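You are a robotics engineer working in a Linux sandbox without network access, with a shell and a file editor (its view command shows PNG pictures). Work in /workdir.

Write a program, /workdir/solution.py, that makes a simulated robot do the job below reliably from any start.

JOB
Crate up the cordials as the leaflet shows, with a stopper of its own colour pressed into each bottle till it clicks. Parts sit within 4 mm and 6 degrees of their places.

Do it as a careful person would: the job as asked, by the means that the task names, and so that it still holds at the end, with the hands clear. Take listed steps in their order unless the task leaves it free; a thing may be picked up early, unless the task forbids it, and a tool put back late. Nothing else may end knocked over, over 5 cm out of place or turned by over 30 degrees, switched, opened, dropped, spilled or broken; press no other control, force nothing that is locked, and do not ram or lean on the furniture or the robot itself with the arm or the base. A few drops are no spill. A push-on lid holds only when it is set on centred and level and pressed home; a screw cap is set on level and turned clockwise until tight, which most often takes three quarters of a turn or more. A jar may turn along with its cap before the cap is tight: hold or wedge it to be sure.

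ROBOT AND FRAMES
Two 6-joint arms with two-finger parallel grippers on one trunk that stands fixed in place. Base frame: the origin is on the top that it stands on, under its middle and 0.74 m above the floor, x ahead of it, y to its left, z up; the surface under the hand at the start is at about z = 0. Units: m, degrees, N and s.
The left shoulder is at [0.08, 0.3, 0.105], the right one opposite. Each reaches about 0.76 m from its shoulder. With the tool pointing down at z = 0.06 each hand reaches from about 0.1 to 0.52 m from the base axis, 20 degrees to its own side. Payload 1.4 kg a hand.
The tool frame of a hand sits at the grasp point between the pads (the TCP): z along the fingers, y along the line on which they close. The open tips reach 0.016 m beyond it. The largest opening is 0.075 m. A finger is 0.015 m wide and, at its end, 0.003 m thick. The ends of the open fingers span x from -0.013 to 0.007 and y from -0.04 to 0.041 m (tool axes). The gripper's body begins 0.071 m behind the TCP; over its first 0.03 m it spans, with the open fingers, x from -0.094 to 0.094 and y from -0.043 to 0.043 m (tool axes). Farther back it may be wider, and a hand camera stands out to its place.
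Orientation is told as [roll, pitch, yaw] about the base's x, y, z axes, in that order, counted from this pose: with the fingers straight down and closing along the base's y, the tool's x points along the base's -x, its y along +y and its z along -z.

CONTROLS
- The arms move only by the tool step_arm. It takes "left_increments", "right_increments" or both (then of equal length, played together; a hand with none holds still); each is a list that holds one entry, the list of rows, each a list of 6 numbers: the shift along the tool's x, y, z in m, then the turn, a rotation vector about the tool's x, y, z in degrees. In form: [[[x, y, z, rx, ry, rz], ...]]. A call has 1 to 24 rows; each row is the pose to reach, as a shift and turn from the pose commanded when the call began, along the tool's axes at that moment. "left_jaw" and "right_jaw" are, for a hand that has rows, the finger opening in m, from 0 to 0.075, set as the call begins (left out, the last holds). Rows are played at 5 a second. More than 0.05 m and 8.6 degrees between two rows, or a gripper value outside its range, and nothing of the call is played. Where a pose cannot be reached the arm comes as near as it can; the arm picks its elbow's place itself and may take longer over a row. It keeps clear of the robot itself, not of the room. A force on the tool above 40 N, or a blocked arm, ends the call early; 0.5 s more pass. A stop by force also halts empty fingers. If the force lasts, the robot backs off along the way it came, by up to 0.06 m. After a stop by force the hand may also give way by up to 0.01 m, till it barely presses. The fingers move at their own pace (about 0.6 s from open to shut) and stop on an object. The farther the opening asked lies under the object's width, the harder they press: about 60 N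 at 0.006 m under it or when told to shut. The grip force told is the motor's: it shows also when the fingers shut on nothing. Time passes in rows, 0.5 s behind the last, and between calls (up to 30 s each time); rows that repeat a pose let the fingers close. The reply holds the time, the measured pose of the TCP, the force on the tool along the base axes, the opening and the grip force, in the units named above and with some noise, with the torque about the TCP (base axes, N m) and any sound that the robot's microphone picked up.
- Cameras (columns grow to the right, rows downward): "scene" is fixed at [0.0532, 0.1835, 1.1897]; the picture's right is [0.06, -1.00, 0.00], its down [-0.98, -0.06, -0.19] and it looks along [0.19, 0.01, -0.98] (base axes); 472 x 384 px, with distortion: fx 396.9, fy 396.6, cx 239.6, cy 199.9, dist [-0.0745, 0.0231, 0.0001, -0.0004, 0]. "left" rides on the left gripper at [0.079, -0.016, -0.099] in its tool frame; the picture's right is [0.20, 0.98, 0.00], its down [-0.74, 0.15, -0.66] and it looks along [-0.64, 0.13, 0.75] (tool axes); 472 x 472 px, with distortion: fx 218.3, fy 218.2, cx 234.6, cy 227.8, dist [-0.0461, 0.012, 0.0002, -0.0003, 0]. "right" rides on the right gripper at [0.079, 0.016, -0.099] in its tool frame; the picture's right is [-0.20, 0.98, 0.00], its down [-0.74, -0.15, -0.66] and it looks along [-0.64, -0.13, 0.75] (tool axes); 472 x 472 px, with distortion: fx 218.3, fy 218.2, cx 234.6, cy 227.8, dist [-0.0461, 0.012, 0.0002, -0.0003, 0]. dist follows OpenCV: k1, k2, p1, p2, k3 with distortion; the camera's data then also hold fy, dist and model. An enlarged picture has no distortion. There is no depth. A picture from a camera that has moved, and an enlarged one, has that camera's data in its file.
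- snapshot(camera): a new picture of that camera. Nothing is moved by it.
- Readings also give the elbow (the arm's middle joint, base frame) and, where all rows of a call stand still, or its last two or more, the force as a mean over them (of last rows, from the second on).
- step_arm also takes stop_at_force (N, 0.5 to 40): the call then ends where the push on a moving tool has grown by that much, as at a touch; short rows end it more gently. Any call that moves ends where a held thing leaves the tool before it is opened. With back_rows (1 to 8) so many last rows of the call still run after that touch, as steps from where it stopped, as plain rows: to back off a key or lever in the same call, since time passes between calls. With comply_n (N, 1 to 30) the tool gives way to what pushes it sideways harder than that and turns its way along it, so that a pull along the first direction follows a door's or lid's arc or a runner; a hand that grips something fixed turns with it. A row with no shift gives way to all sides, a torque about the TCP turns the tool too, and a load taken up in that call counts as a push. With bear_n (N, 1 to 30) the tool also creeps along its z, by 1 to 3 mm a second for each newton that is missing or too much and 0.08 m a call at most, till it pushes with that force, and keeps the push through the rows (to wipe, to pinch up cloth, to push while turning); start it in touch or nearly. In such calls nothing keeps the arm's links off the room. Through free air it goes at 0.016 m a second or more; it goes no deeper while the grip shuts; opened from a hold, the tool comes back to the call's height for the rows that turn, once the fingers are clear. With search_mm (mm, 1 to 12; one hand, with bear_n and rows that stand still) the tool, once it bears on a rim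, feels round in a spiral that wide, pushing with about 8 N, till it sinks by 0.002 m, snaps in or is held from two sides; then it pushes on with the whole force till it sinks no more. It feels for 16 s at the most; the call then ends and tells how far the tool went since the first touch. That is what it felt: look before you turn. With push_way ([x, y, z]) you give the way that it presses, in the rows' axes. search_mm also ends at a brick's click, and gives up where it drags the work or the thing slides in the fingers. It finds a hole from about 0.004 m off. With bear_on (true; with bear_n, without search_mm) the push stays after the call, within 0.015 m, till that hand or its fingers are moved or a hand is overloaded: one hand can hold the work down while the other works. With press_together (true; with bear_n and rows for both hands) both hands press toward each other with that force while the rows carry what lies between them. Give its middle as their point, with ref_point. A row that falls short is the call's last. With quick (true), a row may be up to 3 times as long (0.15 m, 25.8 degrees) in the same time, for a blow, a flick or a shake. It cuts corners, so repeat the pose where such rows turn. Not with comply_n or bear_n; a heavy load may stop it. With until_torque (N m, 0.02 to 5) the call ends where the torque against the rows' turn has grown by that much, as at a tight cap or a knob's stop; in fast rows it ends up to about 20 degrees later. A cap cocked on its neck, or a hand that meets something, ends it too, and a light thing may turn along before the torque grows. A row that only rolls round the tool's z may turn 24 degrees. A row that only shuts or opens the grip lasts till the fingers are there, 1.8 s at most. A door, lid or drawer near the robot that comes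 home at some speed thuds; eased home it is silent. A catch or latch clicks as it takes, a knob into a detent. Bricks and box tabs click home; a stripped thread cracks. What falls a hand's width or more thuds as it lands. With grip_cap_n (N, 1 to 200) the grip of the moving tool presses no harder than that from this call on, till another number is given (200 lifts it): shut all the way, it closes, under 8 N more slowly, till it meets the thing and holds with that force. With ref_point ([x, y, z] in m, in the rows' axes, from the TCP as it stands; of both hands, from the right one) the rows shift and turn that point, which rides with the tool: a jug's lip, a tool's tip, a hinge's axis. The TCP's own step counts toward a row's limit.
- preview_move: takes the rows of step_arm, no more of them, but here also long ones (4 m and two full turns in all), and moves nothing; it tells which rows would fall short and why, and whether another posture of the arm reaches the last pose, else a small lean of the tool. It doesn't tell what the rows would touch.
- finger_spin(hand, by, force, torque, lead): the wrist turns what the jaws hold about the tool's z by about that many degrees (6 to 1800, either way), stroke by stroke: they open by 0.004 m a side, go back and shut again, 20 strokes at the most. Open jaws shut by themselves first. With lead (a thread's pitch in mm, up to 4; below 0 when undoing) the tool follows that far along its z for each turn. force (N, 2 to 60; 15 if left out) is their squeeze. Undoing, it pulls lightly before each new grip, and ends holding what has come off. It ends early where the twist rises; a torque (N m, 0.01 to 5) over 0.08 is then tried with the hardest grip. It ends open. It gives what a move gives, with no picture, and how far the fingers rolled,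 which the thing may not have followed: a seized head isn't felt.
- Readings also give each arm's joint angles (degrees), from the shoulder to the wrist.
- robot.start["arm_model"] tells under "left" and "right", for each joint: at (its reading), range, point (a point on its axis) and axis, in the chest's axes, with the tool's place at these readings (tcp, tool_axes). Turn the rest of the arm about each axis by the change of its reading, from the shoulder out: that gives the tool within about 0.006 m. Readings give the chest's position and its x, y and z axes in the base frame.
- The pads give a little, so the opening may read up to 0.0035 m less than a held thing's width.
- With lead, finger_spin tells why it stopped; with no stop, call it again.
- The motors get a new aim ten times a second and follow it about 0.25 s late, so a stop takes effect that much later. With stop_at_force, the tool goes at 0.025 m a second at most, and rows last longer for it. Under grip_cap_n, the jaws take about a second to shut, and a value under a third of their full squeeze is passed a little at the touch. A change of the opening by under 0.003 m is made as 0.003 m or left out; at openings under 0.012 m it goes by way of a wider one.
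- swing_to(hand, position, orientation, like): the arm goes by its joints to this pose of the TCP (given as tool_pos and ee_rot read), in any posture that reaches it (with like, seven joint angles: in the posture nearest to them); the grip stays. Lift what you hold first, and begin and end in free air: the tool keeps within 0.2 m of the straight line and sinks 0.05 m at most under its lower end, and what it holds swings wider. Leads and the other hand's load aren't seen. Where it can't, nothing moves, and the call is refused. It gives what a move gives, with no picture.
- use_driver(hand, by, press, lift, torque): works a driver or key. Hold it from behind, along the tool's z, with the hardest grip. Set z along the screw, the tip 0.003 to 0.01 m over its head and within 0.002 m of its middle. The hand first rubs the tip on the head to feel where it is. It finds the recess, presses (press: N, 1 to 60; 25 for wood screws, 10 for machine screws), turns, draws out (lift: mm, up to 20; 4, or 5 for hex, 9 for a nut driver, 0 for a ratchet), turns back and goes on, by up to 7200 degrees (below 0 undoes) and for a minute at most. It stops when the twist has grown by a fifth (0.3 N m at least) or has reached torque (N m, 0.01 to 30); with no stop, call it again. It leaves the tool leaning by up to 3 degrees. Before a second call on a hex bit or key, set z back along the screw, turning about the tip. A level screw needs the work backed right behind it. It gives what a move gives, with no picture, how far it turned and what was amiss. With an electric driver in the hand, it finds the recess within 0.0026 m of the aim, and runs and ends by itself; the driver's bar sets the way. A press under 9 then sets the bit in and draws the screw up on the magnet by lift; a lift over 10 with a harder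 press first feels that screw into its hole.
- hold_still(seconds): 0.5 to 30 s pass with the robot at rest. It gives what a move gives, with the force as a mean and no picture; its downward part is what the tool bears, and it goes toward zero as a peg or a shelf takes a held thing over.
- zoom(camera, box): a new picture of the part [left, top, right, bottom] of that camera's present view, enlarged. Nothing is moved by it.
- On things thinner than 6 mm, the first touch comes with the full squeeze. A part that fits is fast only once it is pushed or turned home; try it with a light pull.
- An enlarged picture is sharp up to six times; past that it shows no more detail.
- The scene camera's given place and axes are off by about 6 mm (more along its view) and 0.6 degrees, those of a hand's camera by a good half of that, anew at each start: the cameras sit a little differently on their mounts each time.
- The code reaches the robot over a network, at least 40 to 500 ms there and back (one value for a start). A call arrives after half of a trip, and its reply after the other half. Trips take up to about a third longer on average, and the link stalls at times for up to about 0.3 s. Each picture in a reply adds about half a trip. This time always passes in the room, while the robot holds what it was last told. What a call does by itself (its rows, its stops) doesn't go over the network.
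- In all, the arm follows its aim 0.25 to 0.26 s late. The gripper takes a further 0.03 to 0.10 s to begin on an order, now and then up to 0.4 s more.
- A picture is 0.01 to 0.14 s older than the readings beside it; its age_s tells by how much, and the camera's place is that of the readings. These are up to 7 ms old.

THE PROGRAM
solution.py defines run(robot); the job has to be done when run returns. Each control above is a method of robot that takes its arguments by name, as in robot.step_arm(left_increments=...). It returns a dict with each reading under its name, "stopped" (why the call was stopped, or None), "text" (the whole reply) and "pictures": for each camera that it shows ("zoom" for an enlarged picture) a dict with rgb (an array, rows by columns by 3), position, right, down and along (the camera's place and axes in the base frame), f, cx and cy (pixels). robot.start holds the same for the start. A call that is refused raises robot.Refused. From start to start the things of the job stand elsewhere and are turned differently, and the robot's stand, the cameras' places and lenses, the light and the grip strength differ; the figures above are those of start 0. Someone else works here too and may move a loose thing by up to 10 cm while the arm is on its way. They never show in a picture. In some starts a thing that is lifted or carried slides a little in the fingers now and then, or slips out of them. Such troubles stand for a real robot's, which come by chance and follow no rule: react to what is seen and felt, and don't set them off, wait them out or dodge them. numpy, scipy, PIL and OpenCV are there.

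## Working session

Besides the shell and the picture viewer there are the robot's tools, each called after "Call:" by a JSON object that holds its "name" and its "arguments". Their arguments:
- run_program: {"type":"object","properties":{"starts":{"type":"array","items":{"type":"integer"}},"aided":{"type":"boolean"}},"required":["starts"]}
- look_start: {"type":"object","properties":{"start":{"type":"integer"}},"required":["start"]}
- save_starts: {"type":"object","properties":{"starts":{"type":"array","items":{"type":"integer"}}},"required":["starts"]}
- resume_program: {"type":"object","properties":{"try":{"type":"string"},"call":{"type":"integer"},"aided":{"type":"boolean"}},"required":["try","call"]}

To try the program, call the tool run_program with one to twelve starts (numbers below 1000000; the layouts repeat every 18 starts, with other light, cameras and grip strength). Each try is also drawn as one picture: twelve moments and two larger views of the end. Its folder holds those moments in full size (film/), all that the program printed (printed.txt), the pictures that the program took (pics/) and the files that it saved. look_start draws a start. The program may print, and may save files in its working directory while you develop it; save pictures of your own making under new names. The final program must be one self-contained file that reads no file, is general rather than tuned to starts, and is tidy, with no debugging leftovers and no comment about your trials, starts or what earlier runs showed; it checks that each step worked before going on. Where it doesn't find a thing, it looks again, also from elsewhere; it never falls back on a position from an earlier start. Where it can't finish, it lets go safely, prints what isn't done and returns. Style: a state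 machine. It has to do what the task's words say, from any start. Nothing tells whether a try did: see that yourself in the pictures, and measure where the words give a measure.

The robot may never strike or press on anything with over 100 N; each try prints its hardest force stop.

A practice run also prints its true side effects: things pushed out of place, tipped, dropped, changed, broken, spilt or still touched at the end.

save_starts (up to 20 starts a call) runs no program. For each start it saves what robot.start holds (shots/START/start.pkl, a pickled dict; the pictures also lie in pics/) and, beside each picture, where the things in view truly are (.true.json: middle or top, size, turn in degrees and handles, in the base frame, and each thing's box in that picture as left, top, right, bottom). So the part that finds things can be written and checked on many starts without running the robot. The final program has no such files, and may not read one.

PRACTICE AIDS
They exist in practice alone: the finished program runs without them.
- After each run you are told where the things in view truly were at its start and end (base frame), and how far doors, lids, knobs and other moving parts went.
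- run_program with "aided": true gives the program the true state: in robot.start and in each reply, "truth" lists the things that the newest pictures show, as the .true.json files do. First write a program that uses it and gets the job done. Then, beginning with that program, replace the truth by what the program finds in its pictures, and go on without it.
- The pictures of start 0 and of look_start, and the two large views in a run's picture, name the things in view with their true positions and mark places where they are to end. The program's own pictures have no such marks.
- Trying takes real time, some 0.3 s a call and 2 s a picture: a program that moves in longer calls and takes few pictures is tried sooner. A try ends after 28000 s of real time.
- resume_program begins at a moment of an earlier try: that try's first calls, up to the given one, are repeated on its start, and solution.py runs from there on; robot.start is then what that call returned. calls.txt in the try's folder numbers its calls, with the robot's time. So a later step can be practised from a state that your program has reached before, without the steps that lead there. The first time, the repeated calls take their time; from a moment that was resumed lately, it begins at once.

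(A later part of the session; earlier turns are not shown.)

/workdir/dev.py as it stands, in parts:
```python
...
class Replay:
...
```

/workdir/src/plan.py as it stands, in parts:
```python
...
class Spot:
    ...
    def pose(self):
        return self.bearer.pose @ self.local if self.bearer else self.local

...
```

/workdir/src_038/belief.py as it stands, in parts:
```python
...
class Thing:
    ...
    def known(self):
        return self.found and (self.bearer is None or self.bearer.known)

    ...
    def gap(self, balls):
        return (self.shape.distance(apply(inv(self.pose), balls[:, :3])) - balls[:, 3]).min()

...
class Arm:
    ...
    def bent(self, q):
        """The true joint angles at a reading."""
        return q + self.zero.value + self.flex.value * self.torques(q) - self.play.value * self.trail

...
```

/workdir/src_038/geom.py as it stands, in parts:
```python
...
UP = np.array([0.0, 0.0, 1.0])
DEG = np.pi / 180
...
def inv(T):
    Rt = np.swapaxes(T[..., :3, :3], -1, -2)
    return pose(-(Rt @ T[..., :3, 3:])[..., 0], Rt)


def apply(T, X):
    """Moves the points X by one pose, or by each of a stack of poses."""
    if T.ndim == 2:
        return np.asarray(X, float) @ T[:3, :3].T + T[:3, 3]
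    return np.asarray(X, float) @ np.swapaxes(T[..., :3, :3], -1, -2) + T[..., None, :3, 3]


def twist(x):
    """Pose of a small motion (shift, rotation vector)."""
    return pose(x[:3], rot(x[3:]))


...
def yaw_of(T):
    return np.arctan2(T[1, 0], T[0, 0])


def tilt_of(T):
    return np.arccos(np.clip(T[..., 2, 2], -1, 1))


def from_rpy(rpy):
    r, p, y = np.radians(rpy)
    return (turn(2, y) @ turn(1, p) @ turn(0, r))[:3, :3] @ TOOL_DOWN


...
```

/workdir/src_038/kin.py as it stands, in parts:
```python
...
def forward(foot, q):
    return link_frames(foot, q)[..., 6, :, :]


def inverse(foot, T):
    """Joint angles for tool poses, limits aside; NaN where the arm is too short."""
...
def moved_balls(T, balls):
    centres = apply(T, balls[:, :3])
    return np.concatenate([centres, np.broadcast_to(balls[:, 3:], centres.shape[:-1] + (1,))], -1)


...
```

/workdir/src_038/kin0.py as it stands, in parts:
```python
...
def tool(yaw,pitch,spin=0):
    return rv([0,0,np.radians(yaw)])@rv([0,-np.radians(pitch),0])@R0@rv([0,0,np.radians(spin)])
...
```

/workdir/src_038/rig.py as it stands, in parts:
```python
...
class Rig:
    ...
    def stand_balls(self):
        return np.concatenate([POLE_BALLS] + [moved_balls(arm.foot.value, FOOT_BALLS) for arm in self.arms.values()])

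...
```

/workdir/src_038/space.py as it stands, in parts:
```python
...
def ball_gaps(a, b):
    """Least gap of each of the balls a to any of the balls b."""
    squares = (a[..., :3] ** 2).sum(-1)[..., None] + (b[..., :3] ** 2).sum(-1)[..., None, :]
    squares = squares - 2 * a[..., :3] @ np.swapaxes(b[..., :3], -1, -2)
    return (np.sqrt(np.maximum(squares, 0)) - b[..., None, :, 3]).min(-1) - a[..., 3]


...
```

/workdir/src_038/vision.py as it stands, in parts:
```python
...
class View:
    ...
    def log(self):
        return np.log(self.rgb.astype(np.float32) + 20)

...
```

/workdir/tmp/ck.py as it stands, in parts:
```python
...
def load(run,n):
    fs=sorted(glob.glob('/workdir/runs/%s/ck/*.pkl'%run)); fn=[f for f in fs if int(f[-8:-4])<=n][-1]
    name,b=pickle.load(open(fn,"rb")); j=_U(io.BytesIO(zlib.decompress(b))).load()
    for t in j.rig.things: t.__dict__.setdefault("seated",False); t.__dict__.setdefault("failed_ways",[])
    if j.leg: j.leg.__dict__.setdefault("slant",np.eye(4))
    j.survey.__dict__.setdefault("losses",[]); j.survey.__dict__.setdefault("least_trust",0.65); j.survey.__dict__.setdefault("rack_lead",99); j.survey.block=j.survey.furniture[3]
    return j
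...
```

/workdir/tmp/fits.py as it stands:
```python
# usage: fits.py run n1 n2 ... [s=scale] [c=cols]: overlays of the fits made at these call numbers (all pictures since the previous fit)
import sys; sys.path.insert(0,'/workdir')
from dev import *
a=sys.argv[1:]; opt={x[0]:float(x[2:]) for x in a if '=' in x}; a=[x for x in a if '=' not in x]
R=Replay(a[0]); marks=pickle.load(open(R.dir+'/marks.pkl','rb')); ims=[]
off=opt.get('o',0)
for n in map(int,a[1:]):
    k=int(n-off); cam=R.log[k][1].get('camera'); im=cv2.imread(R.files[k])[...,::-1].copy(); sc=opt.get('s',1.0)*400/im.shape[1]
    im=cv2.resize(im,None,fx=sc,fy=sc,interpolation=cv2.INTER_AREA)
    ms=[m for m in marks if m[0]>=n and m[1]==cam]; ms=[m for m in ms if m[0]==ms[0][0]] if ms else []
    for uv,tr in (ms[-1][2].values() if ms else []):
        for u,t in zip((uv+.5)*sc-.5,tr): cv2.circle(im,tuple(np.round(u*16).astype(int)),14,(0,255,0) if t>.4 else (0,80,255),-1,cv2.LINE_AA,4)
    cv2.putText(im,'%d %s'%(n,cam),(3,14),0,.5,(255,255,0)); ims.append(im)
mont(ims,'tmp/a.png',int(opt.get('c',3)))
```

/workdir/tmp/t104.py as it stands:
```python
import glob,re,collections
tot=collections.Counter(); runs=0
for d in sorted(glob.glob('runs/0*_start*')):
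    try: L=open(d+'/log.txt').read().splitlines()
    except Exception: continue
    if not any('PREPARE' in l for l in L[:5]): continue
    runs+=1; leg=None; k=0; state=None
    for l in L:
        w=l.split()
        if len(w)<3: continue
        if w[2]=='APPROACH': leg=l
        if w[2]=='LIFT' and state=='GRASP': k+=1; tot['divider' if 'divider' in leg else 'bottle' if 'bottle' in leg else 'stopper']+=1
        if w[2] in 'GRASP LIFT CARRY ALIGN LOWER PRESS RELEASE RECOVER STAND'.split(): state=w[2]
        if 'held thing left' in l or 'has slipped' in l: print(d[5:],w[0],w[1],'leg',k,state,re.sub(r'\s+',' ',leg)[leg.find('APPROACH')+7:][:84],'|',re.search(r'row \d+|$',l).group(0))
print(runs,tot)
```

```bash
cd /workdir; ./lg 039_start228 88 112 | cut -c1-200; cat tmp/t84.py; ls runs/039_start228/pics | sed -n 50,75p | tr '\n' ' '; grep -n "" runs/039_start228/calls.txt | sed -n 103,110p | cut -c1-260
```

```text
 89 fit right 0.78 0.60 0.60 0.47 0.53 0.57 0.44 0.57
 89 CHOOSE
 89 THING leaflet [624.2 85.9 133.2] unproven
 89 THING crate [ 379.5 -226. 36.8] err[ 2.5 -1. -0.2] tilt 0.1/0 
 89 THING rack [315. 78.6 13.1] 
 89 THING block [ 246.9 -201. 8.8] unproven
 89 THING long divider [354.1 50.8 55.6] err[0.1 2.8 0.6] tilt 2.8/0 
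 89 THING short divider [313.7 76. 55.2] err[0.7 0. 0.2] tilt 0.2/0 
 89 THING short divider [275. 108.1 54.8] err[ 3. 3.1 -0.2] tilt 0.4/0 
 89 THING plum bottle [ 147.3 -552.1 82.4] err[ 3.3 -1.1 -0.6] tilt 0.0/0 
 89 THING plum bottle [ 533.8 -231.5 82.5] err[ 2.8 -0.5 -0.5] tilt 0.0/0 
 89 THING apple bottle [ 325.4 -406.4 82.4] err[ 3.4 -1.4 -0.6] tilt 0.0/0 
 89 THING apple bottle [ 483.2 -525.5 82.5] err[ 5.2 -2.5 -0.5] tilt 0.0/0 
 89 THING rhubarb bottle [ 373.1 -528.1 82.5] err[ 4.1 -1.1 -0.5] tilt 0.0/0 
 89 THING rhubarb bottle [ 526.1 -409.2 82.4] err[ 4.1 -1.2 -0.6] tilt 0.1/0 
 89 THING plum stopper [ 284.8 -177.3 13. ] err[-0.2 0.7 -0. ] tilt 68.1/64 
 89 THING plum stopper [ 254.5 -442.3 14.4] err[ 3.5 -1.3 -0.6] tilt 0.0/0 
 89 THING apple stopper [ 151.1 -473.1 15. ] err[ 3.1 -3.1 -0. ] tilt 0.0/0 
 89 THING apple stopper [ 507. -320.2 14.9] err[ 4. -3.2 -0.1] tilt 0.0/0 
 89 THING rhubarb stopper [ 189.1 -158.1 14.6] err[ 1.1 -1.1 -0.4] tilt 0.0/0 
 89 THING rhubarb stopper [ 379.5 -630.5 14.6] err[ 4.5 -2.5 -0.4] tilt 0.0/0 
 89 zero [ 0.1 1.3 -1.1 -1.6 0.1 -1.1] mount [ 1.2 -2.3 3.7 0. 0. 0.1] sd [0.8 0.5 0.7]
 89 zero [ 0.8 0.3 -1.4 -7.1 -2.4 -0.2] mount [ 3.6 -0.9 8. 0.1 -0.2 -0.2] sd [0.7 0.4 0.5]
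 89 APPROACH long divider [354.1 50.8 55.6] right lean 28 [58. 0. 66.] price 5.0 to [ 379.5 -226.1 7.8]
 91 go left [-91. -42. 26. -47. 18. 22.] miss [-0.8 -0.2 -1.9]
 93 go right [ 48. 50. -55. -23. 1. 8.] miss [-0. -6.7 -1.1]
 94 fit scene 0.77 0.41 0.47 0.39 0.36 0.34 0.42 0.49 0.47 0.68 0.60 0.18 0.29 0.35
 95 fit right 0.67 0.44 0.39
 96 go right [ 48. 47. -45. -29. 1. 8.] miss [-1.2 -0.4 -0.2]
 96 REACH
 97 fit right long divider n221 s0.64 err[-1.7 2.8 0.6] tilt 1.3/0
 98 glide r miss [-0.9 0.7 1.4] push 0.0 F [4. 3. 0.] jaw 22.4 tilt 0.3
 99 fit right long divider n265 s0.77 err[-1.2 2.5 -0.3] tilt 0.9/0
 100 glide r miss [-0.7 -0. -0.8] push 0.0 F [1. 2. 1.] jaw 22.4 tilt 0.3
 100 GRASP
 101 LIFT
 102 glide r miss [ 1.1 1. -4.2] h 27.7 push 0.0 F [-1. -2. -2.] jaw 3.0 tilt 0.2
 103 fit right long divider n191 s0.93 err[-0.7 3.6 -0.9] tilt 1.0/1 miss [-25.5 277.4 27.3]
 104 fit scene 0.77 0.43 0.45 0.37 0.36 0.35 0.42 0.49 0.47 0.69 0.60 0.18 0.29 0.35
 104 CARRY
 106 STOPPED stopped in row 11 (right hand): the held thing left the tool; the commanded pose is now the measured one
 107 TROUBLE the right arm was stopped
 107 RECOVER
 107 LOST long divider [ 386.3 -213.3 147.1]
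 109 TRACE
 110 TRUTH NEW long divider [ 383. -221. 83.] -91.0 25
 112 fit left long divider n103 s0.08 err[ -4.1 -4.8 -32.2] tilt 0.1/25
 112 fit right long divider n61 s0.22 err[ -4.1 -4.8 -32.2] tilt 0.1/25
 112 fit scene long divider n23 s0.34 err[ -3.8 -6.3 -30.6] tilt 2.3/25
 112 BETTER crate [ 0.1 0. -0.1 0.1 -0. -0.1] err[ 2. -0.3 -0.3] tilt 0.2/0
 112 fit left long divider n102 s0.08 err[ -3.8 -5.1 -32.4] tilt 0.2/25
 112 fit right long divider n60 s0.24 err[ -3.8 -5.1 -32.4] tilt 0.2/25
 112 fit scene long divider n23 s0.32 err[ -3.5 -6.1 -32.2] tilt 0.7/25
 112 fit left long divider n101 s0.07 err[ -4.3 -4.8 -32.2] tilt 0.1/25
 112 fit right long divider n63 s0.25 err[ -4.3 -4.8 -32.2] tilt 0.1/25
 112 fit scene long divider n22 s0.30 err[ -3.8 -6.2 -30.6] tilt 2.2/25
 112 BETTER long divider [-0.7 0.6 0.3 0.7 -2.5 0.4] err[ -3.8 -6.2 -30.6] tilt 2.2/25
 112 fit left long divider n99 s0.05 err[ -3.8 -8.4 -30.3] tilt 3.3/25
 112 fit right long divider n94 s0.50 err[ -3.4 -8.5 -30.4] tilt 3.1/25
 112 fit scene long divider n26 s0.39 err[ -2.6 -9.4 -30. ] tilt 3.3/25
 112 NEG long divider left seen 0.00 match 0.00 n99 s0.05 err[ -2.6 -9.4 -30. ] tilt 3.3/25
import sys; sys.path.insert(0,'/workdir/tmp')
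from ck import *
np.set_printoptions(precision=1,suppress=True,linewidth=190)
run=sys.argv[1]; R=Replay(run)
for n in map(int,sys.argv[2:]):
    name,kw,r=R.log[n]; hand='left' if 'left_increments' in kw else 'right'
    prev=next(R.log[k][2] for k in range(n-1,0,-1) if not isinstance(R.log[k][2],str) and 'left_tool_pos' in R.log[k][2])
    foot=flat_pose(0.06,0.3*SIDE[hand])
    def T(r): return pose(r[hand+'_tool_pos'],from_rpy(r[hand+'_ee_rot']))
    print('==',n,name,hand,r['stopped'],'dt %.1f'%(r['time_s']-prev['time_s']))
    print(' before q',inverse(foot,T(prev))/DEG,T(prev)[:3,3]*1e3,prev[hand+'_joint angles'])
    for k,row in enumerate(kw[hand+'_increments'][0]):
        M=T(prev)@twist(np.r_[row[:3],np.array(row[3:])*DEG]); print('   row',k+1,inverse(foot,M)/DEG,M[:3,3]*1e3)
    print(' after q',inverse(foot,T(r))/DEG,T(r)[:3,3]*1e3,r[hand+'_joint angles'],'F',r[hand+'_ft_force'],r[hand+'_wrist_torque'])
    o=OTHER[hand]; print(' other',r[o+'_joint angles'],r[o+'_tool_pos'])
    print(r['text'][:600])
061_right.png 064_right.json 064_right.png 066_right.json 066_right.png 069_right.json 069_right.png 070_zoom.json 070_zoom.png 071_zoom.json 071_zoom.png 072_zoom.json 072_zoom.png 073_zoom.json 073_zoom.png 074_zoom.json 074_zoom.png 075_zoom.json 075_zoom.png 076_zoom.json 076_zoom.png 077_zoom.json 077_zoom.png 078_zoom.json 078_zoom.png 080_zoom.json 103:103 227.8 s zoom
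104:104 228.2 s snapshot
105:105 234.2 s step_arm
106:106 237.5 s step_arm
107:107 238.4 s swing_to
108:108 240.3 s step_arm
109:109 242.6 s step_arm
110:110 242.7 s zoom
```

```bash
cd /workdir; cat > tmp/t107.py <<'E'
from ck import *
np.set_printoptions(precision=1,suppress=True,linewidth=190)
run='039_start228'; R=Replay(run); j=load(run,107); arm=j.rig.arms['right']; th=j.leg.thing
print(th.place.value[:3,3]*1e3, j.leg.hold.tool.round(3))
for n in (105,106):
    name,kw,r=R.log[n]; prev=next(R.log[k][2] for k in range(n-1,0,-1) if not isinstance(R.log[k][2],str) and 'left_tool_pos' in R.log[k][2])
    T0=pose(prev['right_tool_pos'],from_rpy(prev['right_ee_rot']))
    for k,row in enumerate(kw['right_increments'][0]):
        q=inverse(arm.nominal_foot,T0@twist(np.r_[row[:3],np.array(row[3:])*DEG])); D=forward(arm.foot.value,arm.bent(q))@inv(j.leg.hold.tool)
        balls=moved_balls(D,th.shape.balls); gaps=sorted((t.gap(balls),t.name) for t in j.rig.known() if t is not th)
        if k%2==0: print(n,k+1,(q/DEG).round(),apply(D,UP*.043)*1e3,'yaw %.0f tilt %.0f'%(yaw_of(D)/DEG,tilt_of(D)/DEG),'%.0f %s'%(gaps[0][0]*1e3,gaps[0][1]),'other arm %.0f'%(ball_gaps(balls[None],j.rig.arms['left'].balls()).min()*1e3),'stand %.0f'%(ball_gaps(balls[None],j.rig.stand_balls()).min()*1e3))
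    print(r['right_grip_width'],r['right_grasp_force'],r['right_ft_force'],r.get('heard'),r['stopped'])
print(R.log[107][2]['right_grip_width'], R.log[107][2].get('heard'))
E
./py tmp/t107.py; ./py tmp/fits.py 039_start228 110 111 112 s=1 c=3
```

```text
[77.9 -0.1 30.8] [[-0.9  0.   0.5  0.1]
 [ 0.   1.   0.   0. ]
 [-0.5  0.  -0.9  0.1]
 [ 0.   0.   0.   1. ]]
105 1 [ 46.  43. -38. -28.   6.   8.] [352.9  45.9  82.2] yaw 56 tilt 1 12 rack other arm 246 stand 252
105 3 [ 45.  40. -35. -26.   8.  11.] [353.8  28.4  97.1] yaw 58 tilt 1 26 rack other arm 247 stand 258
105 5 [ 43.  36. -32. -25.  10.  14.] [353.5   8.4 113.2] yaw 60 tilt 1 42 rack other arm 250 stand 265
105 7 [ 41.  32. -30. -24.  12.  17.] [351.9 -11.6 128.3] yaw 61 tilt 2 46 crate other arm 252 stand 273
105 9 [ 39.  28. -27. -23.  14.  20.] [348.9 -31.2 142.2] yaw 63 tilt 3 27 crate other arm 254 stand 278
105 11 [ 37.  24. -24. -21.  16.  23.] [344.6 -50.5 155. ] yaw 65 tilt 3 34 crate other arm 254 stand 272
105 13 [ 36.  20. -21. -20.  18.  27.] [339.1 -69.3 166.7] yaw 67 tilt 4 44 crate other arm 252 stand 266
105 15 [ 34.  16. -18. -19.  20.  30.] [332.3 -87.5 177.2] yaw 69 tilt 5 54 crate other arm 249 stand 260
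105 17 [ 32.  12. -16. -18.  23.  33.] [ 324.5 -104.9  186.6] yaw 70 tilt 6 61 crate other arm 243 stand 255
105 19 [ 30.   9. -13. -16.  25.  36.] [ 315.6 -121.4  194.7] yaw 72 tilt 7 68 crate other arm 237 stand 249
105 21 [ 29.   5. -11. -15.  26.  38.] [ 307.3 -134.7  200.7] yaw 73 tilt 8 73 crate other arm 232 stand 245
105 23 [ 28.   7. -12. -15.  27.  40.] [ 314.4 -135.7  198.4] yaw 74 tilt 8 71 crate other arm 238 stand 251
0.003 51.5 [-2.1, -0.1, -0.2] None None
106 1 [ 25.   9. -14. -12.  27.  48.] [ 334.4 -155.2  192.6] yaw 78 tilt 6 68 crate other arm 259 stand 273
106 3 [ 21.  12. -14.  -9.  29.  57.] [ 350.9 -175.6  179.3] yaw 83 tilt 5 57 crate other arm 278 stand 292
106 5 [ 20.  13. -15.  -8.  29.  62.] [ 358.7 -185.7  171.9] yaw 85 tilt 4 51 crate other arm 289 stand 301
106 7 [ 16.  16. -15.  -6.  30.  70.] [ 373.1 -206.1  156.2] yaw 89 tilt 2 37 crate other arm 311 stand 315
106 9 [ 14.  19. -15.  -4.  30.  77.] [ 384.1 -223.5  142.1] yaw 93 tilt 1 24 crate other arm 329 stand 323
106 11 [ 13.  19. -15.  -4.  30.  78.] [ 385.6 -225.9  140.1] yaw 93 tilt 1 22 crate other arm 332 stand 324
0.0 36.5 [-0.9, 0.0, -0.7] None stopped in row 11 (right hand): the held thing left the tool; the commanded pose is now the measured one
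0.0 None
```

View /workdir/tmp/a.png

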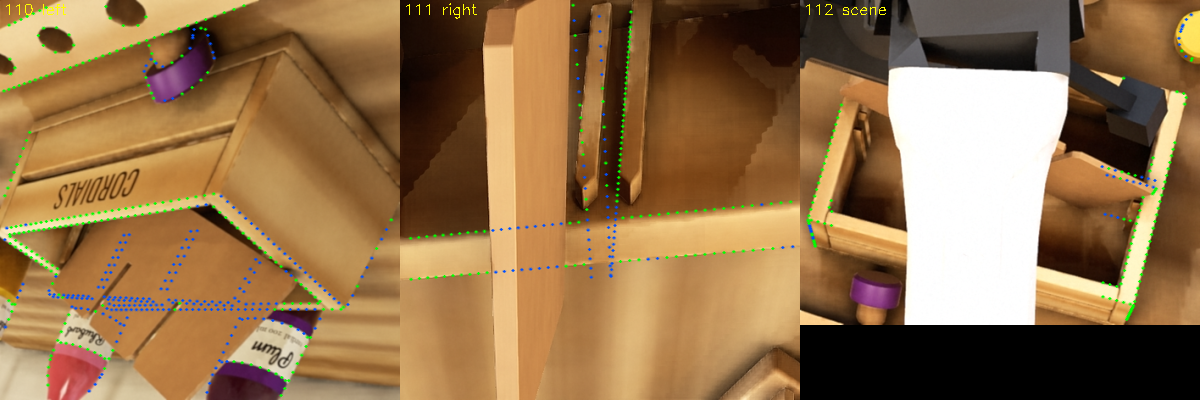

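```bash
cd /workdir; ./py tmp/t104.py | cut -c1-200 | tail -30; cat src/plan.py
```

```text
019_start36 430 782s leg 8 LIFT  apple bottle [275.8 -1.3 82.5] left lean 36 [ 0. 0. 153.] price 1.0 to [410. 303. 7 | row 9
019_start53 247 514s leg 4 LIFT  rhubarb bottle [316.7 -95.6 82.6] right lean 52 [ 0. 0. 153.] price 1.5 to [ 593.5  | row 13
021_start59 484 831s leg 9 LIFT  plum bottle [ 473.4 -308.4 82.5] right lean 52 [ 0. 0. 153.] price 4.0 to [357.6 16 | row 9
021_start61 458 824s leg 8 LIFT  apple bottle [118.8 -66. 82.4] left lean 36 [ 0. 0. 153.] price 0.8 to [385.7 224.9 | row 11
022_start72 252 521s leg 4 LIFT  plum bottle [ 195.7 -168.4 82.4] left lean 36 [ 0. 0. 153.] price 0.6 to [423.9 215 | row 13
025_start87 365 708s leg 7 LIFT  rhubarb bottle [ 288.6 -488.4 82.4] right lean 36 [ 0. 0. 153.] price 0.6 to [314.1 | row 8
029_start96 356 814s leg 7 CARRY  plum bottle [525.7 163.6 82.3] left lean 36 [ 0. 0. 153.] price 0.6 to [375.7 153.3 | row 5
032_start100 266 534s leg 5 LIFT  apple bottle [ 195.1 -205.8 82.4] left lean 36 [ 0. 0. 153.] price 0.6 to [395. 19. | row 9
032_start101 429 884s leg 8 CARRY  apple bottle [ 343.5 -100.4 82.3] left lean 36 [ 0. 0. 153.] price 1.0 to [395.7 14 | row 6
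032_start103 522 1187s leg 9 LIFT H plum bottle [ 612.2 -272.8 82.8] right lean 44 [ 0. 0. 153.] price 2.5 to [336.5 - | row 9
038_start225 222 470s leg 4 CARRY  rhubarb bottle [109.5 -14.7 82.5] left lean 28 [ 0. 0. 153.] price 0.6 to [396.8 14 | row 8
039_start228 106 238s leg 1 CARRY long divider [354.1 50.8 55.6] right lean 28 [58. 0. 66.] price 5.0 to [ 379.5 -226. | row 11
039_start232 300 617s leg 5 LIFT  apple bottle [ 162.6 -183.3 82.6] right lean 36 [ 0. 0. 153.] price 0.8 to [ 398.7  | row 13
126 Counter({'bottle': 655, 'stopper': 625, 'divider': 321})
from look import *

# ---------------------------------------------------------------- choosing how to move a thing

HOVER = 0.035
NO_WAY = 30  # the price that stands for a move that can't be made


class Hold:
    """A way to hold a thing: a point of it, which lies so far down the pads, and the lean of the tool against it."""

    def __init__(self, point, depth, lean, width, gap, price=0.0, heading=0, roll=0):
        self.point, self.width, self.opening = np.array(point, float), width, min(width + 2 * gap, OPEN)
        self.tool = tool_pose(point, heading * DEG, lean * DEG) @ turn(0, roll * DEG) @ pose((-PAD_MIDDLE, 0, -depth))
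        self.price, self.presses = price + (min(abs(lean), 60) / 45) ** 2, abs(lean) < 56


def holds_for(thing):
    """The holds of a thing, and the turns about its own z that leave it the same."""
    shape, leans = thing.shape, (-40, -25, -12, 0, 10, 20, 28, 36, 44, 52, 60)
    if isinstance(shape, Crate):
        walls = [((0, s * 0.061, 0.074), 0.008, 0) for s in (-1, 1)]
        walls += [((s * 0.0915, y, 0.074), 0.01, 90) for s in (-1, 1) for y in (-0.028, 0.028)]
        return [Hold(point, -0.002, lean, width, 0.01, 0, heading + flip)
                for point, width, heading in walls for flip in (0, 180) for lean in leans], np.zeros(1)
    if isinstance(shape, Divider):
        places = (0, -0.058, 0.058) if shape.half > 0.07 else (-0.022, 0.022, -0.034, 0.034)
        return [Hold((x, 0, shape.height - down), 0, lean, 0.004, 0.009, 12 * abs(x))
                for x in places for down in (0.006, 0.02) for lean in leans], np.array([0, np.pi])
    if isinstance(shape, Bottle):
        holds = [Hold((0, 0, 0.153), 0, lean, 0.028, 0.014, max(lean - 60, 0) / 15) for lean in leans + (70, 80)]
        holds += [Hold((0, 0, 0.085), 0.002, lean, 0.052, 0.012, 1) for lean in (-75, 55, 64, 73, 90, 105, 120)]
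    else:
        holds = [Hold((0, 0, 0.0145), FINGER_END - 0.007, 0, 0.029, 0.007, 4, roll=roll) for roll in (-90, 90)]
        for lean in leans + (-55, -70, -90, -110, -122, -135, -155, 70, 80, 90, 102, 115, 128, 140, 155, 180):
            beyond = 0.007 * abs(np.cos(lean * DEG)) + 0.01 * abs(np.sin(lean * DEG))
            height = shape.plug + 0.0005 + beyond if abs(lean) <= 60 else 0.022 if abs(lean) < 120 else 0.026 - beyond
            holds.append(Hold((0, 0, height), FINGER_END - 0.007, lean, 0.03, 0.011))
    return holds, np.arange(36) * np.pi / 18


class Spot:
    """A pose for a thing, counted from what bears it there. On its way down the thing meets guides at the entries."""

    def __init__(self, local, bearer=None, entries=(0.014,), price=0.0):
        self.local, self.bearer, self.entries, self.price = local, bearer, entries, price
        self.rise = entries[0] + 0.006

    @property
    def pose(self):
        return self.bearer.pose @ self.local if self.bearer else self.local

    @property
    def in_neck(self):
        return self.bearer is not None and self.bearer.kind == "bottle"


def spot_of(thing):
    """The spot where a thing is now."""
    in_crate = thing.bearer is not None and thing.bearer.kind == "crate"
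    return Spot(thing.place.value, thing.bearer, (Divider.height if in_crate else 0.015,))


class Leg:
    """One arm takes a thing from one spot to another. At each, the hold is turned about the thing's z."""
    MOST_FAILURES = 3

    def __init__(self, thing, way, source, target, turns, price):
        self.thing, (self.arm, self.hold), self.source, self.target = thing, way, source, target
        self.taking, self.setting, self.price = *turn(2, turns), price
        self.slant, self.planned, self.failures = np.eye(4), source.pose, 0

    @property
    def retreats(self):
        """Whether the leg has failed so often that the thing is only to be set down somewhere."""
        return self.failures >= self.MOST_FAILURES

    @property
    def slide(self):
        """How far the held thing has moved between the pads."""
        return norm(apply(self.hold.tool @ self.thing.place.value, self.hold.point) - self.hold.point)

    @property
    def finishes(self):
        """A stopper that is held at a steep lean is only set in. It is pressed in a second leg."""
        return not self.target.in_neck or self.hold.presses or self.source.in_neck


def price_of(leg):
    return leg.price if leg else NO_WAY


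class Planner:
    """Finds the cheapest chain of legs that brings a thing to its goal, by way of free spots on the table."""
    LEG_PRICE, MOST_TWIST = 3.0, 0.1

    def __init__(self, rig, thing, to_come=()):
        self.rig, self.thing = rig, thing
        self.holds, self.spins = holds_for(thing)
        self.others = [other for other in rig.known() if not other.rides_on(thing)]
        self.spaces = {arm: Space(arm, self.others, rig.fixed_balls(arm), rig.walls()) for arm in rig.arms.values()}
        for space in self.spaces.values():
            space.obstacles += to_come

    @cached_property
    def ways(self):
        return [(arm, hold) for arm in self.spaces for hold in self.holds if self.fits(arm, hold)]

    def fits(self, arm, hold):
        """Whether the palm keeps off the held thing, and the whole hand off what rides on that."""
        balls = moved_balls(self.thing.pose @ hold.tool, hand_balls(arm.hand, hold.opening))
        palm = balls[:len(PALM_BALLS) + len(CAMERA_BALLS)]
        return all(part.gap(palm if part is self.thing else balls) > 0.003
                   for part in self.rig.known() if part.rides_on(self.thing))

    def own_price(self, arm, hold):
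        """A way of holding costs more for each failure with one like it."""
        return hold.price + 1.5 * sum(arm is tried and np.abs(hold.tool - like.tool).max() < 0.22
                                      for tried, like in self.thing.failed_ways)

    def prices(self, arm, hold, spot):
        """The price of having the tool at a spot, for each turn of the hold about the thing."""
        if spot.bearer and hold.width > 0.04:  # from round a bottle's body, the fingers would sweep the dividers aside
            return np.full(len(self.spins), np.inf)
        space, tools = self.spaces[arm], spot.pose @ turn(2, self.spins) @ hold.tool
        again = self.LEG_PRICE * (1 + (self.thing.bearer is spot.bearer)) * (spot.in_neck and not hold.presses)
        Q = space.solve(lifted(tools[:, None], np.array([0, 0.3, 1]) * max(spot.rise, HOVER)))
        prices, ok = np.full(len(tools), np.inf), ~np.isnan(Q).any((1, 2))
        if ok.any():
            Q = Q[ok]
            room = space.clearance(Q.reshape(-1, 6), hand_balls(arm.hand, hold.opening)).reshape(-1, 3).min(1)
            strain = np.maximum(1 - space.slack(Q).min(1) / (12 * DEG), 0) ** 2
            awkward = 0.5 * Q[:, 0, 4] ** 2 + 0.1 * Q[:, 0, 5] ** 2
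            prices[ok] = np.where(room > 0.001, 4 * np.maximum(1 - room / 0.014, 0) ** 2 + 4 * strain + awkward, np.inf)
        return prices + again + 12 * self.pivots(hold, spot)

    def pivots(self, hold, spot):
        """Whether the thing's weight would turn it between the pads."""
        shape = self.thing.shape
        lever = spot.pose[:2, :3] @ (hold.point - UP * shape.height * shape.balance)
        return 9.81 * shape.mass * norm(lever) > self.MOST_TWIST

    def table(self, spot):
        """Prices for each way of holding (rows) and each turn (columns)."""
        return np.array([self.prices(*way, spot) for way in self.ways])

    def room(self, T):
        """How near the thing would come to any other at this pose."""
        balls = moved_balls(T, self.thing.shape.balls)
        return min(other.gap(balls) for other in self.others)

    def free_spots(self, count, halts):
        """Spots on the table with room about them. The table reaches at least as far back as the arms' feet."""
        rng, spots, ahead = self.rig.rng, [], self.rig.walls()[:, :3]
        rear = np.min([ahead @ arm.foot.value[:3, 3] for arm in self.spaces], 0) + 0.05
        sides = np.clip([other.middle[1] for other in self.others] + [-0.38, 0.38], -0.5, 0.5)
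        holders = [other for other in self.others if other.kind in ("crate", "rack")]
        for _ in range(40 * count if halts else 0):
            T = flat_pose(rng.uniform(0.14, 0.52), rng.uniform(sides.min(), sides.max()), rng.uniform(-np.pi, np.pi))
            T = T @ halts[len(spots) % len(halts)]
            room = self.room(T) * (ahead @ T[:3, 3] > rear).all()
            if room > 0.025 and all(norm((holder.pose - T)[:2, 3]) >= 0.1 for holder in holders):
                spots.append(Spot(T, price=self.LEG_PRICE + 2 * max(1 - room / 0.07, 0)))
            if len(spots) == count:
                break
        return spots

    def hanging(self):
        """The thing's pose as it hangs in the fingers, with its lowest point on the table."""
        T = pose(R=self.thing.pose[:3, :3])
        return lifted(T, -(moved_balls(T, self.thing.shape.balls) @ [0, 0, 1, -1]).min())

    def first_leg(self, goal):
        """The first leg of the cheapest chain, or None. Its price is that of the whole chain."""
        source, spots, tables = spot_of(self.thing), [goal], [self.table(goal)]
        if np.isinf(tables[0]).all():
            return None
        start, own = self.table(source), np.array([self.own_price(*way) for way in self.ways])
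        halts = self.thing.shape.halts(source.pose[2, 2])
        for batch in range(5):
            least = np.array([table.min(1) for table in tables])
            onward = np.r_[0, np.full(len(spots) - 1, np.inf)]
            for _ in range(3):
                by_way = (least + onward[:, None]).min(0) + own
                onward[1:] = (least + by_way).min(1)[1:] + [spot.price for spot in spots[1:]]
            totals = start.min(1) + own + least + onward[:, None]
            if totals.min() < 5 + 3 * batch or not halts or np.isinf(start).all():
                break
            more = self.free_spots(12, halts)
            spots, tables = spots + more, tables + [self.table(spot) for spot in more]
        if np.isinf(totals.min()):
            return None
        k, way = np.unravel_index(totals.argmin(), totals.shape)
        turns = self.spins[[start[way].argmin(), tables[k][way].argmin()]]
        return Leg(self.thing, self.ways[way], source, spots[k], turns, totals.min())

    def redirect(self, leg, spots):
        """Aims a leg at the cheapest of these spots, for the thing as it truly lies in the fingers.

        Where it must, the thing comes down a little aslant. Returns whether there is a way.
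        """
        hold, tool, angles, prices = copy(leg.hold), inv(self.thing.place.value), (0, 2, -2, 4, -4), []
        slants = [pose(R=rot(tool[:3, 1] * angle * DEG)) for angle in angles]
        for angle, slant in zip(angles, slants):
            hold.tool = slant @ tool
            prices.append([self.prices(leg.arm, hold, spot) + spot.price + 1.5 * abs(angle) for spot in spots])
        if np.isinf(prices).all():
            return False
        i, k, spin = np.unravel_index(np.argmin(prices), np.shape(prices))
        leg.target, leg.setting, leg.slant = spots[k], turn(2, self.spins[spin]), slants[i]
        return True
```

```bash
cd /workdir; sed -n 195,405p src/survey.py
```

```text
                best.append(T)
        return best[:count]


class Survey:
    """The things of the job, and the search for those whose places are not known."""

    def __init__(self, rig):
        self.rig, belief = rig, rig.belief
        self.furniture = [Thing(belief, shape.__name__.lower(), shape()) for shape in (Leaflet, Crate, Rack, Block)]
        self.leaflet, self.crate, self.rack, self.block = self.furniture
        self.dividers = [Thing(belief, "long divider", Divider(0.171, (-Crate.row, Crate.row), True))]
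        self.dividers += [Thing(belief, "short divider", Divider(0.112, (0,), False)) for _ in range(2)]
        for divider, y in zip(self.dividers, (Rack.pitch, 0, -Rack.pitch)):
            divider.put(pose((0, y, Rack.floor)), spread([0.002, 0.0005, 0.0002], np.radians([1, 0.1, 0.3])), self.rack)
        self.bottles = [Thing(belief, "bottle", Bottle(flavour), flavour) for flavour in HUES for _ in range(2)]
        self.stoppers = [Thing(belief, "stopper", Stopper(flavour), flavour) for flavour in HUES for _ in range(2)]
        rig.things = self.furniture + self.dividers + self.bottles + self.stoppers
        self.chances = np.exp(-norm(TABLE_POINTS - [0.35, 0, 0]) ** 4 / 0.6 ** 4)
        self.unproven, self.refuted, self.losses = set(), [], []
        self.least_trust, self.rack_lead = 0.65, 0.0

    def loose(self):
        """The things that the job still needs and that stand on the table by themselves."""
        racked = any(divider.bearer is self.rack for divider in self.dividers)
        things = [self.crate] + [self.rack] * racked + self.bottles + self.stoppers
        return [thing for thing in things if thing.bearer is None]

    def missing(self):
        return [thing for thing in self.loose() if not thing.found]

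    def sought(self):
        """What is missing, and the furniture that is only to be kept clear of and has not been seen."""
        return self.missing() + [thing for thing in (self.leaflet, self.block) if not thing.found]

    def lower_the_bar(self):
        """From now on weaker guesses count, and those that were refuted count again."""
        self.refuted, self.least_trust = [], 0.5

    def lose(self, thing):
        """Gives up the belief in a thing's pose. It is likeliest to be found near where it was."""
        self.chances += np.exp(-norm(TABLE_POINTS - thing.middle * [1, 1, 0]) ** 2 / 0.15 ** 2) + 0.05
        self.refuted += [(thing.name, thing.middle)] * (thing in self.unproven)
        self.losses.append((thing.name, thing.middle))
        self.unproven.discard(thing)
        thing.put(thing.pose, 0)
        thing.found = False

    def often_lost(self, thing):
        """Whether a thing was more than once lost from where it is, only to be found there again."""
        return sum(name == thing.name and norm(place - thing.middle) < 0.025 for name, place in self.losses) > 1

    def family(self, thing):
        """A thing and all that rides on it."""
        return [other for other in self.rig.things if other.found and other.rides_on(thing)]

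    def whole_scene(self):
        """The scene camera's view of the table, put together from enlarged parts."""
        lens = self.rig.lenses["scene"]
        middles = [lens.size * (u, v) for u in (0.2, 0.5, 0.8) for v in (0.2, 0.5, 0.8)]
        uv = lens.pixels(TABLE_POINTS)
        return stitched([self.rig.picture("scene", middle, 0.2 * lens.size[0]) for middle in middles
                         if (np.abs(uv - middle) < 0.17 * lens.size).all(1).any()])

    @staticmethod
    def suppose(thing, T, scale):
        """Takes a thing to be at a pose, with so much of the usual doubt."""
        thing.put(T, spread([0, 0, 0.0001], np.radians([0.05, 0.05, 0])), thing.bearer)
        thing.loosen(scale)

    @staticmethod
    def tie_to_camera(thing, view):
        """A thing that is known from one view alone is off along with its camera, the more so the flatter the ray."""
        (C, jacobian), about = view.camera(), pose(thing.middle)
        ray, follow = thing.middle - C[:3, 3], np.diag([1, 1, 1, 0, 0, 1.0])
        follow[:3, :3] -= np.outer(ray, UP) / ray[2]
        thing.place.tie(adjoint(inv(thing.pose) @ about) @ follow @ adjoint(inv(about)) @ jacobian)
        along = inv(thing.pose) @ about @ turn(2, np.arctan2(ray[1], ray[0]))
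        thing.place.loosen(spread([0.002 * norm(ray[:2]) / ray[2], 0, 0], 0), along)

    def trial(self, thing, T, scale, views):
        """Fits a guess to some views and takes it back. Returns the trust in each sample, and the fitted pose."""
        saved, found = self.rig.belief.save(), thing.found
        self.suppose(thing, T, scale)
        if not found:
            self.tie_to_camera(thing, views[0])
        parts = [part for part in self.family(thing) if part is not self.rack or not found]
        trust = [outline.trust for view in views for outline in self.rig.fit(view, parts).values()]
        T, thing.found = thing.pose, found
        self.rig.belief.restore(saved)
        return np.concatenate(trust + [[0]]), T

    @staticmethod
    def likenesses(thing):
        """Other poses in which a thing on the table would look much the same from afar."""
        shape, T = thing.shape, thing.pose
        if thing.kind == "rack":
            return [T @ turn(2, np.pi)]
        if thing.bearer or thing.kind != "stopper" and T[2, 2] > 0.9:
            return []
        if thing.kind == "bottle":
            return [pose(apply(T, UP * 0.0695)) @ turn(2, np.pi) @ pose(-apply(T, UP * 0.0695)) @ T]
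        head, yaws = UP * 0.022, np.arctan2(T[1, 2], T[0, 2]) + np.arange(12) * np.pi / 6
        poses = [turn(2, yaw) @ rest for rest in shape.rests for yaw in (yaws if abs(rest[2, 2]) < 0.9 else [0])]
        return [pose((apply(T, head) - apply(M, head)) * [1, 1, 0]) @ M for M in poses]

    def nearby(self, thing, paints):
        """For each way of resting, the pose that fits the paint of a view best, if it is near the thing's own."""
        found = filter(None, [paints.search(thing, rest, self.rig.rng) for rest in thing.shape.rests])
        return [T for T, _, _ in found if norm(apply(T, UP * thing.shape.height / 2) - thing.middle) < 0.028]

    @staticmethod
    def slides(thing):
        """Poses of a held thing after it has slid down between the pads."""
        across = thing.bearer.pose[:3, 1]
        aside = np.cross(across, UP)
        return [pose(np.cross(across, aside) * down + aside * side) @ thing.pose
                for down in (0.009, 0.018, 0.027) for side in (-0.01, 0, 0.01)]

    @staticmethod
    def depths(thing):
        """Poses of a held thing that look much the same to the camera of the hand that holds it."""
        ray = unit(thing.middle - thing.bearer.camera()[0][:3, 3])
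        return [pose(ray * depth) @ thing.pose for depth in np.linspace(-0.0125, 0.0125, 10)]

    def accept(self, thing, T, view):
        """Takes a guess from a view, till other views bear it out or gainsay it. A large thing corrects the camera."""
        self.suppose(thing, T, thing.shape.guess_doubt)
        self.tie_to_camera(thing, view)
        if thing in self.furniture:
            self.rig.fit(view, self.family(thing))
        self.unproven.add(thing)

    def weigh_rack(self, view):
        """Adds a view's say on which way round the rack stands, and turns it round when the other way has the lead."""
        rack = self.rack
        (trust, _), (other, T) = (self.trial(rack, T, 0.3, [view]) for T in [rack.pose] + self.likenesses(rack))
        self.rack_lead += (trust - 0.45).sum() - (other - 0.45).sum()
        if self.rack_lead < 0:
            self.rack_lead *= -1
            self.accept(rack, T, view)

    def prove(self, things, view):
        """Takes note that a view from a hand bears these things out."""
        if self.rack in self.unproven.intersection(things):
            self.weigh_rack(view)
        self.unproven -= {thing for thing in things if thing is not self.rack or self.rack_lead > 40}

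    def vacant(self, thing, T):
        """Whether nothing known stands where the thing's middle would be, and it was not lost from just there."""
        middle = apply(T, UP * thing.shape.height / 2)[None]
        if any(name == thing.name and norm(place - middle[0]) < 0.012 for name, place in self.refuted):
            return False
        return all(other.shape.distance(apply(inv(other.pose), middle))[0] > 0 and norm(other.middle - middle[0]) > 0.02
                   for other in self.rig.known() if other is not thing)

    def find_furniture(self, thing, paints):
        edges = thing.shape.marks(0.02)
        for divider in self.dividers:
            if divider.bearer is thing:
                M = divider.place.value
                edges += [np.c_[apply(M, e[:, :3]), e[:, 3:6] @ M[:3, :3].T, e[:, 6:9] @ M[:3, :3].T, e[:, 9:]]
                          for e in divider.shape.marks(0.015)[::2]]
        edges = np.concatenate(edges)
        edges[:, 2] = np.round(edges[:, 2] / 0.002) * 0.002
        guesses = [T for T in Marks(paints).search(edges, thing.shape.most_yaw) if self.vacant(thing, T)]
        trials = [(self.trial(thing, T, thing.shape.guess_doubt, [paints.view])[0], T) for T in guesses]
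        trials = [(trust.sum(), T) for trust, T in trials if trust.sum() > 25 and trust.mean() > self.least_trust]
        if trials:
            self.accept(thing, max(trials, key=lambda trial: trial[0])[1], paints.view)
            if thing is self.rack:
                self.rack_lead = 0.0
                self.weigh_rack(paints.view)

    def guesses(self, thing, paints):
        """Poses in which the thing may rest, each with how much its paint and its edges speak for it."""
        for T, shown, whole in filter(None, [paints.search(thing, rest, self.rig.rng) for rest in thing.shape.rests]):
            if shown > 0.25 * whole and self.vacant(thing, T):
                fallen, (trust, T) = T[2, 2] < 0.9, self.trial(thing, T, thing.shape.guess_doubt, [paints.view])
                likeness = np.clip(shown / whole + 3 * trust.mean() - 1.3 - 0.3 * fallen, 0, 0.5)
                yield shown * (1 - 0.15 * fallen) * likeness, T

    def find_painted(self, things, paints):
        """Finds missing bottles or stoppers, the most telling first."""
        best = {}
        while True:
            wanted = {thing.flavour: thing for thing in things if not thing.found}
            for flavour in sorted(wanted.keys() - best.keys()):
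                guesses = self.guesses(wanted[flavour], paints)
                best[flavour] = max(guesses, key=lambda guess: guess[0], default=(0, None))
            flavour = max(wanted, key=lambda name: best[name][0], default=None)
            if flavour is None or not best[flavour][0]:
                return
            thing, T = wanted[flavour], best.pop(flavour)[1]
            if self.vacant(thing, T):
                self.accept(thing, T, paints.view)
                paints.strike(thing)

    def search(self, paints):
        """Looks for all that is missing in a view."""
        for thing in self.furniture:
            if thing in self.sought():
                self.find_furniture(thing, paints)
        for thing in self.rig.known():
            if thing.flavour or thing is self.leaflet:
                paints.strike(thing)
        for things in (self.bottles, self.stoppers):
            self.find_painted(things, paints)
        Y = apply(paints.back, TABLE_POINTS)
        seen = (Y[:, 2] > 0.05) & (paints.sample(paints.open, paints.view.project(Y)) > 0)
        self.chances[seen] *= 0.4
```

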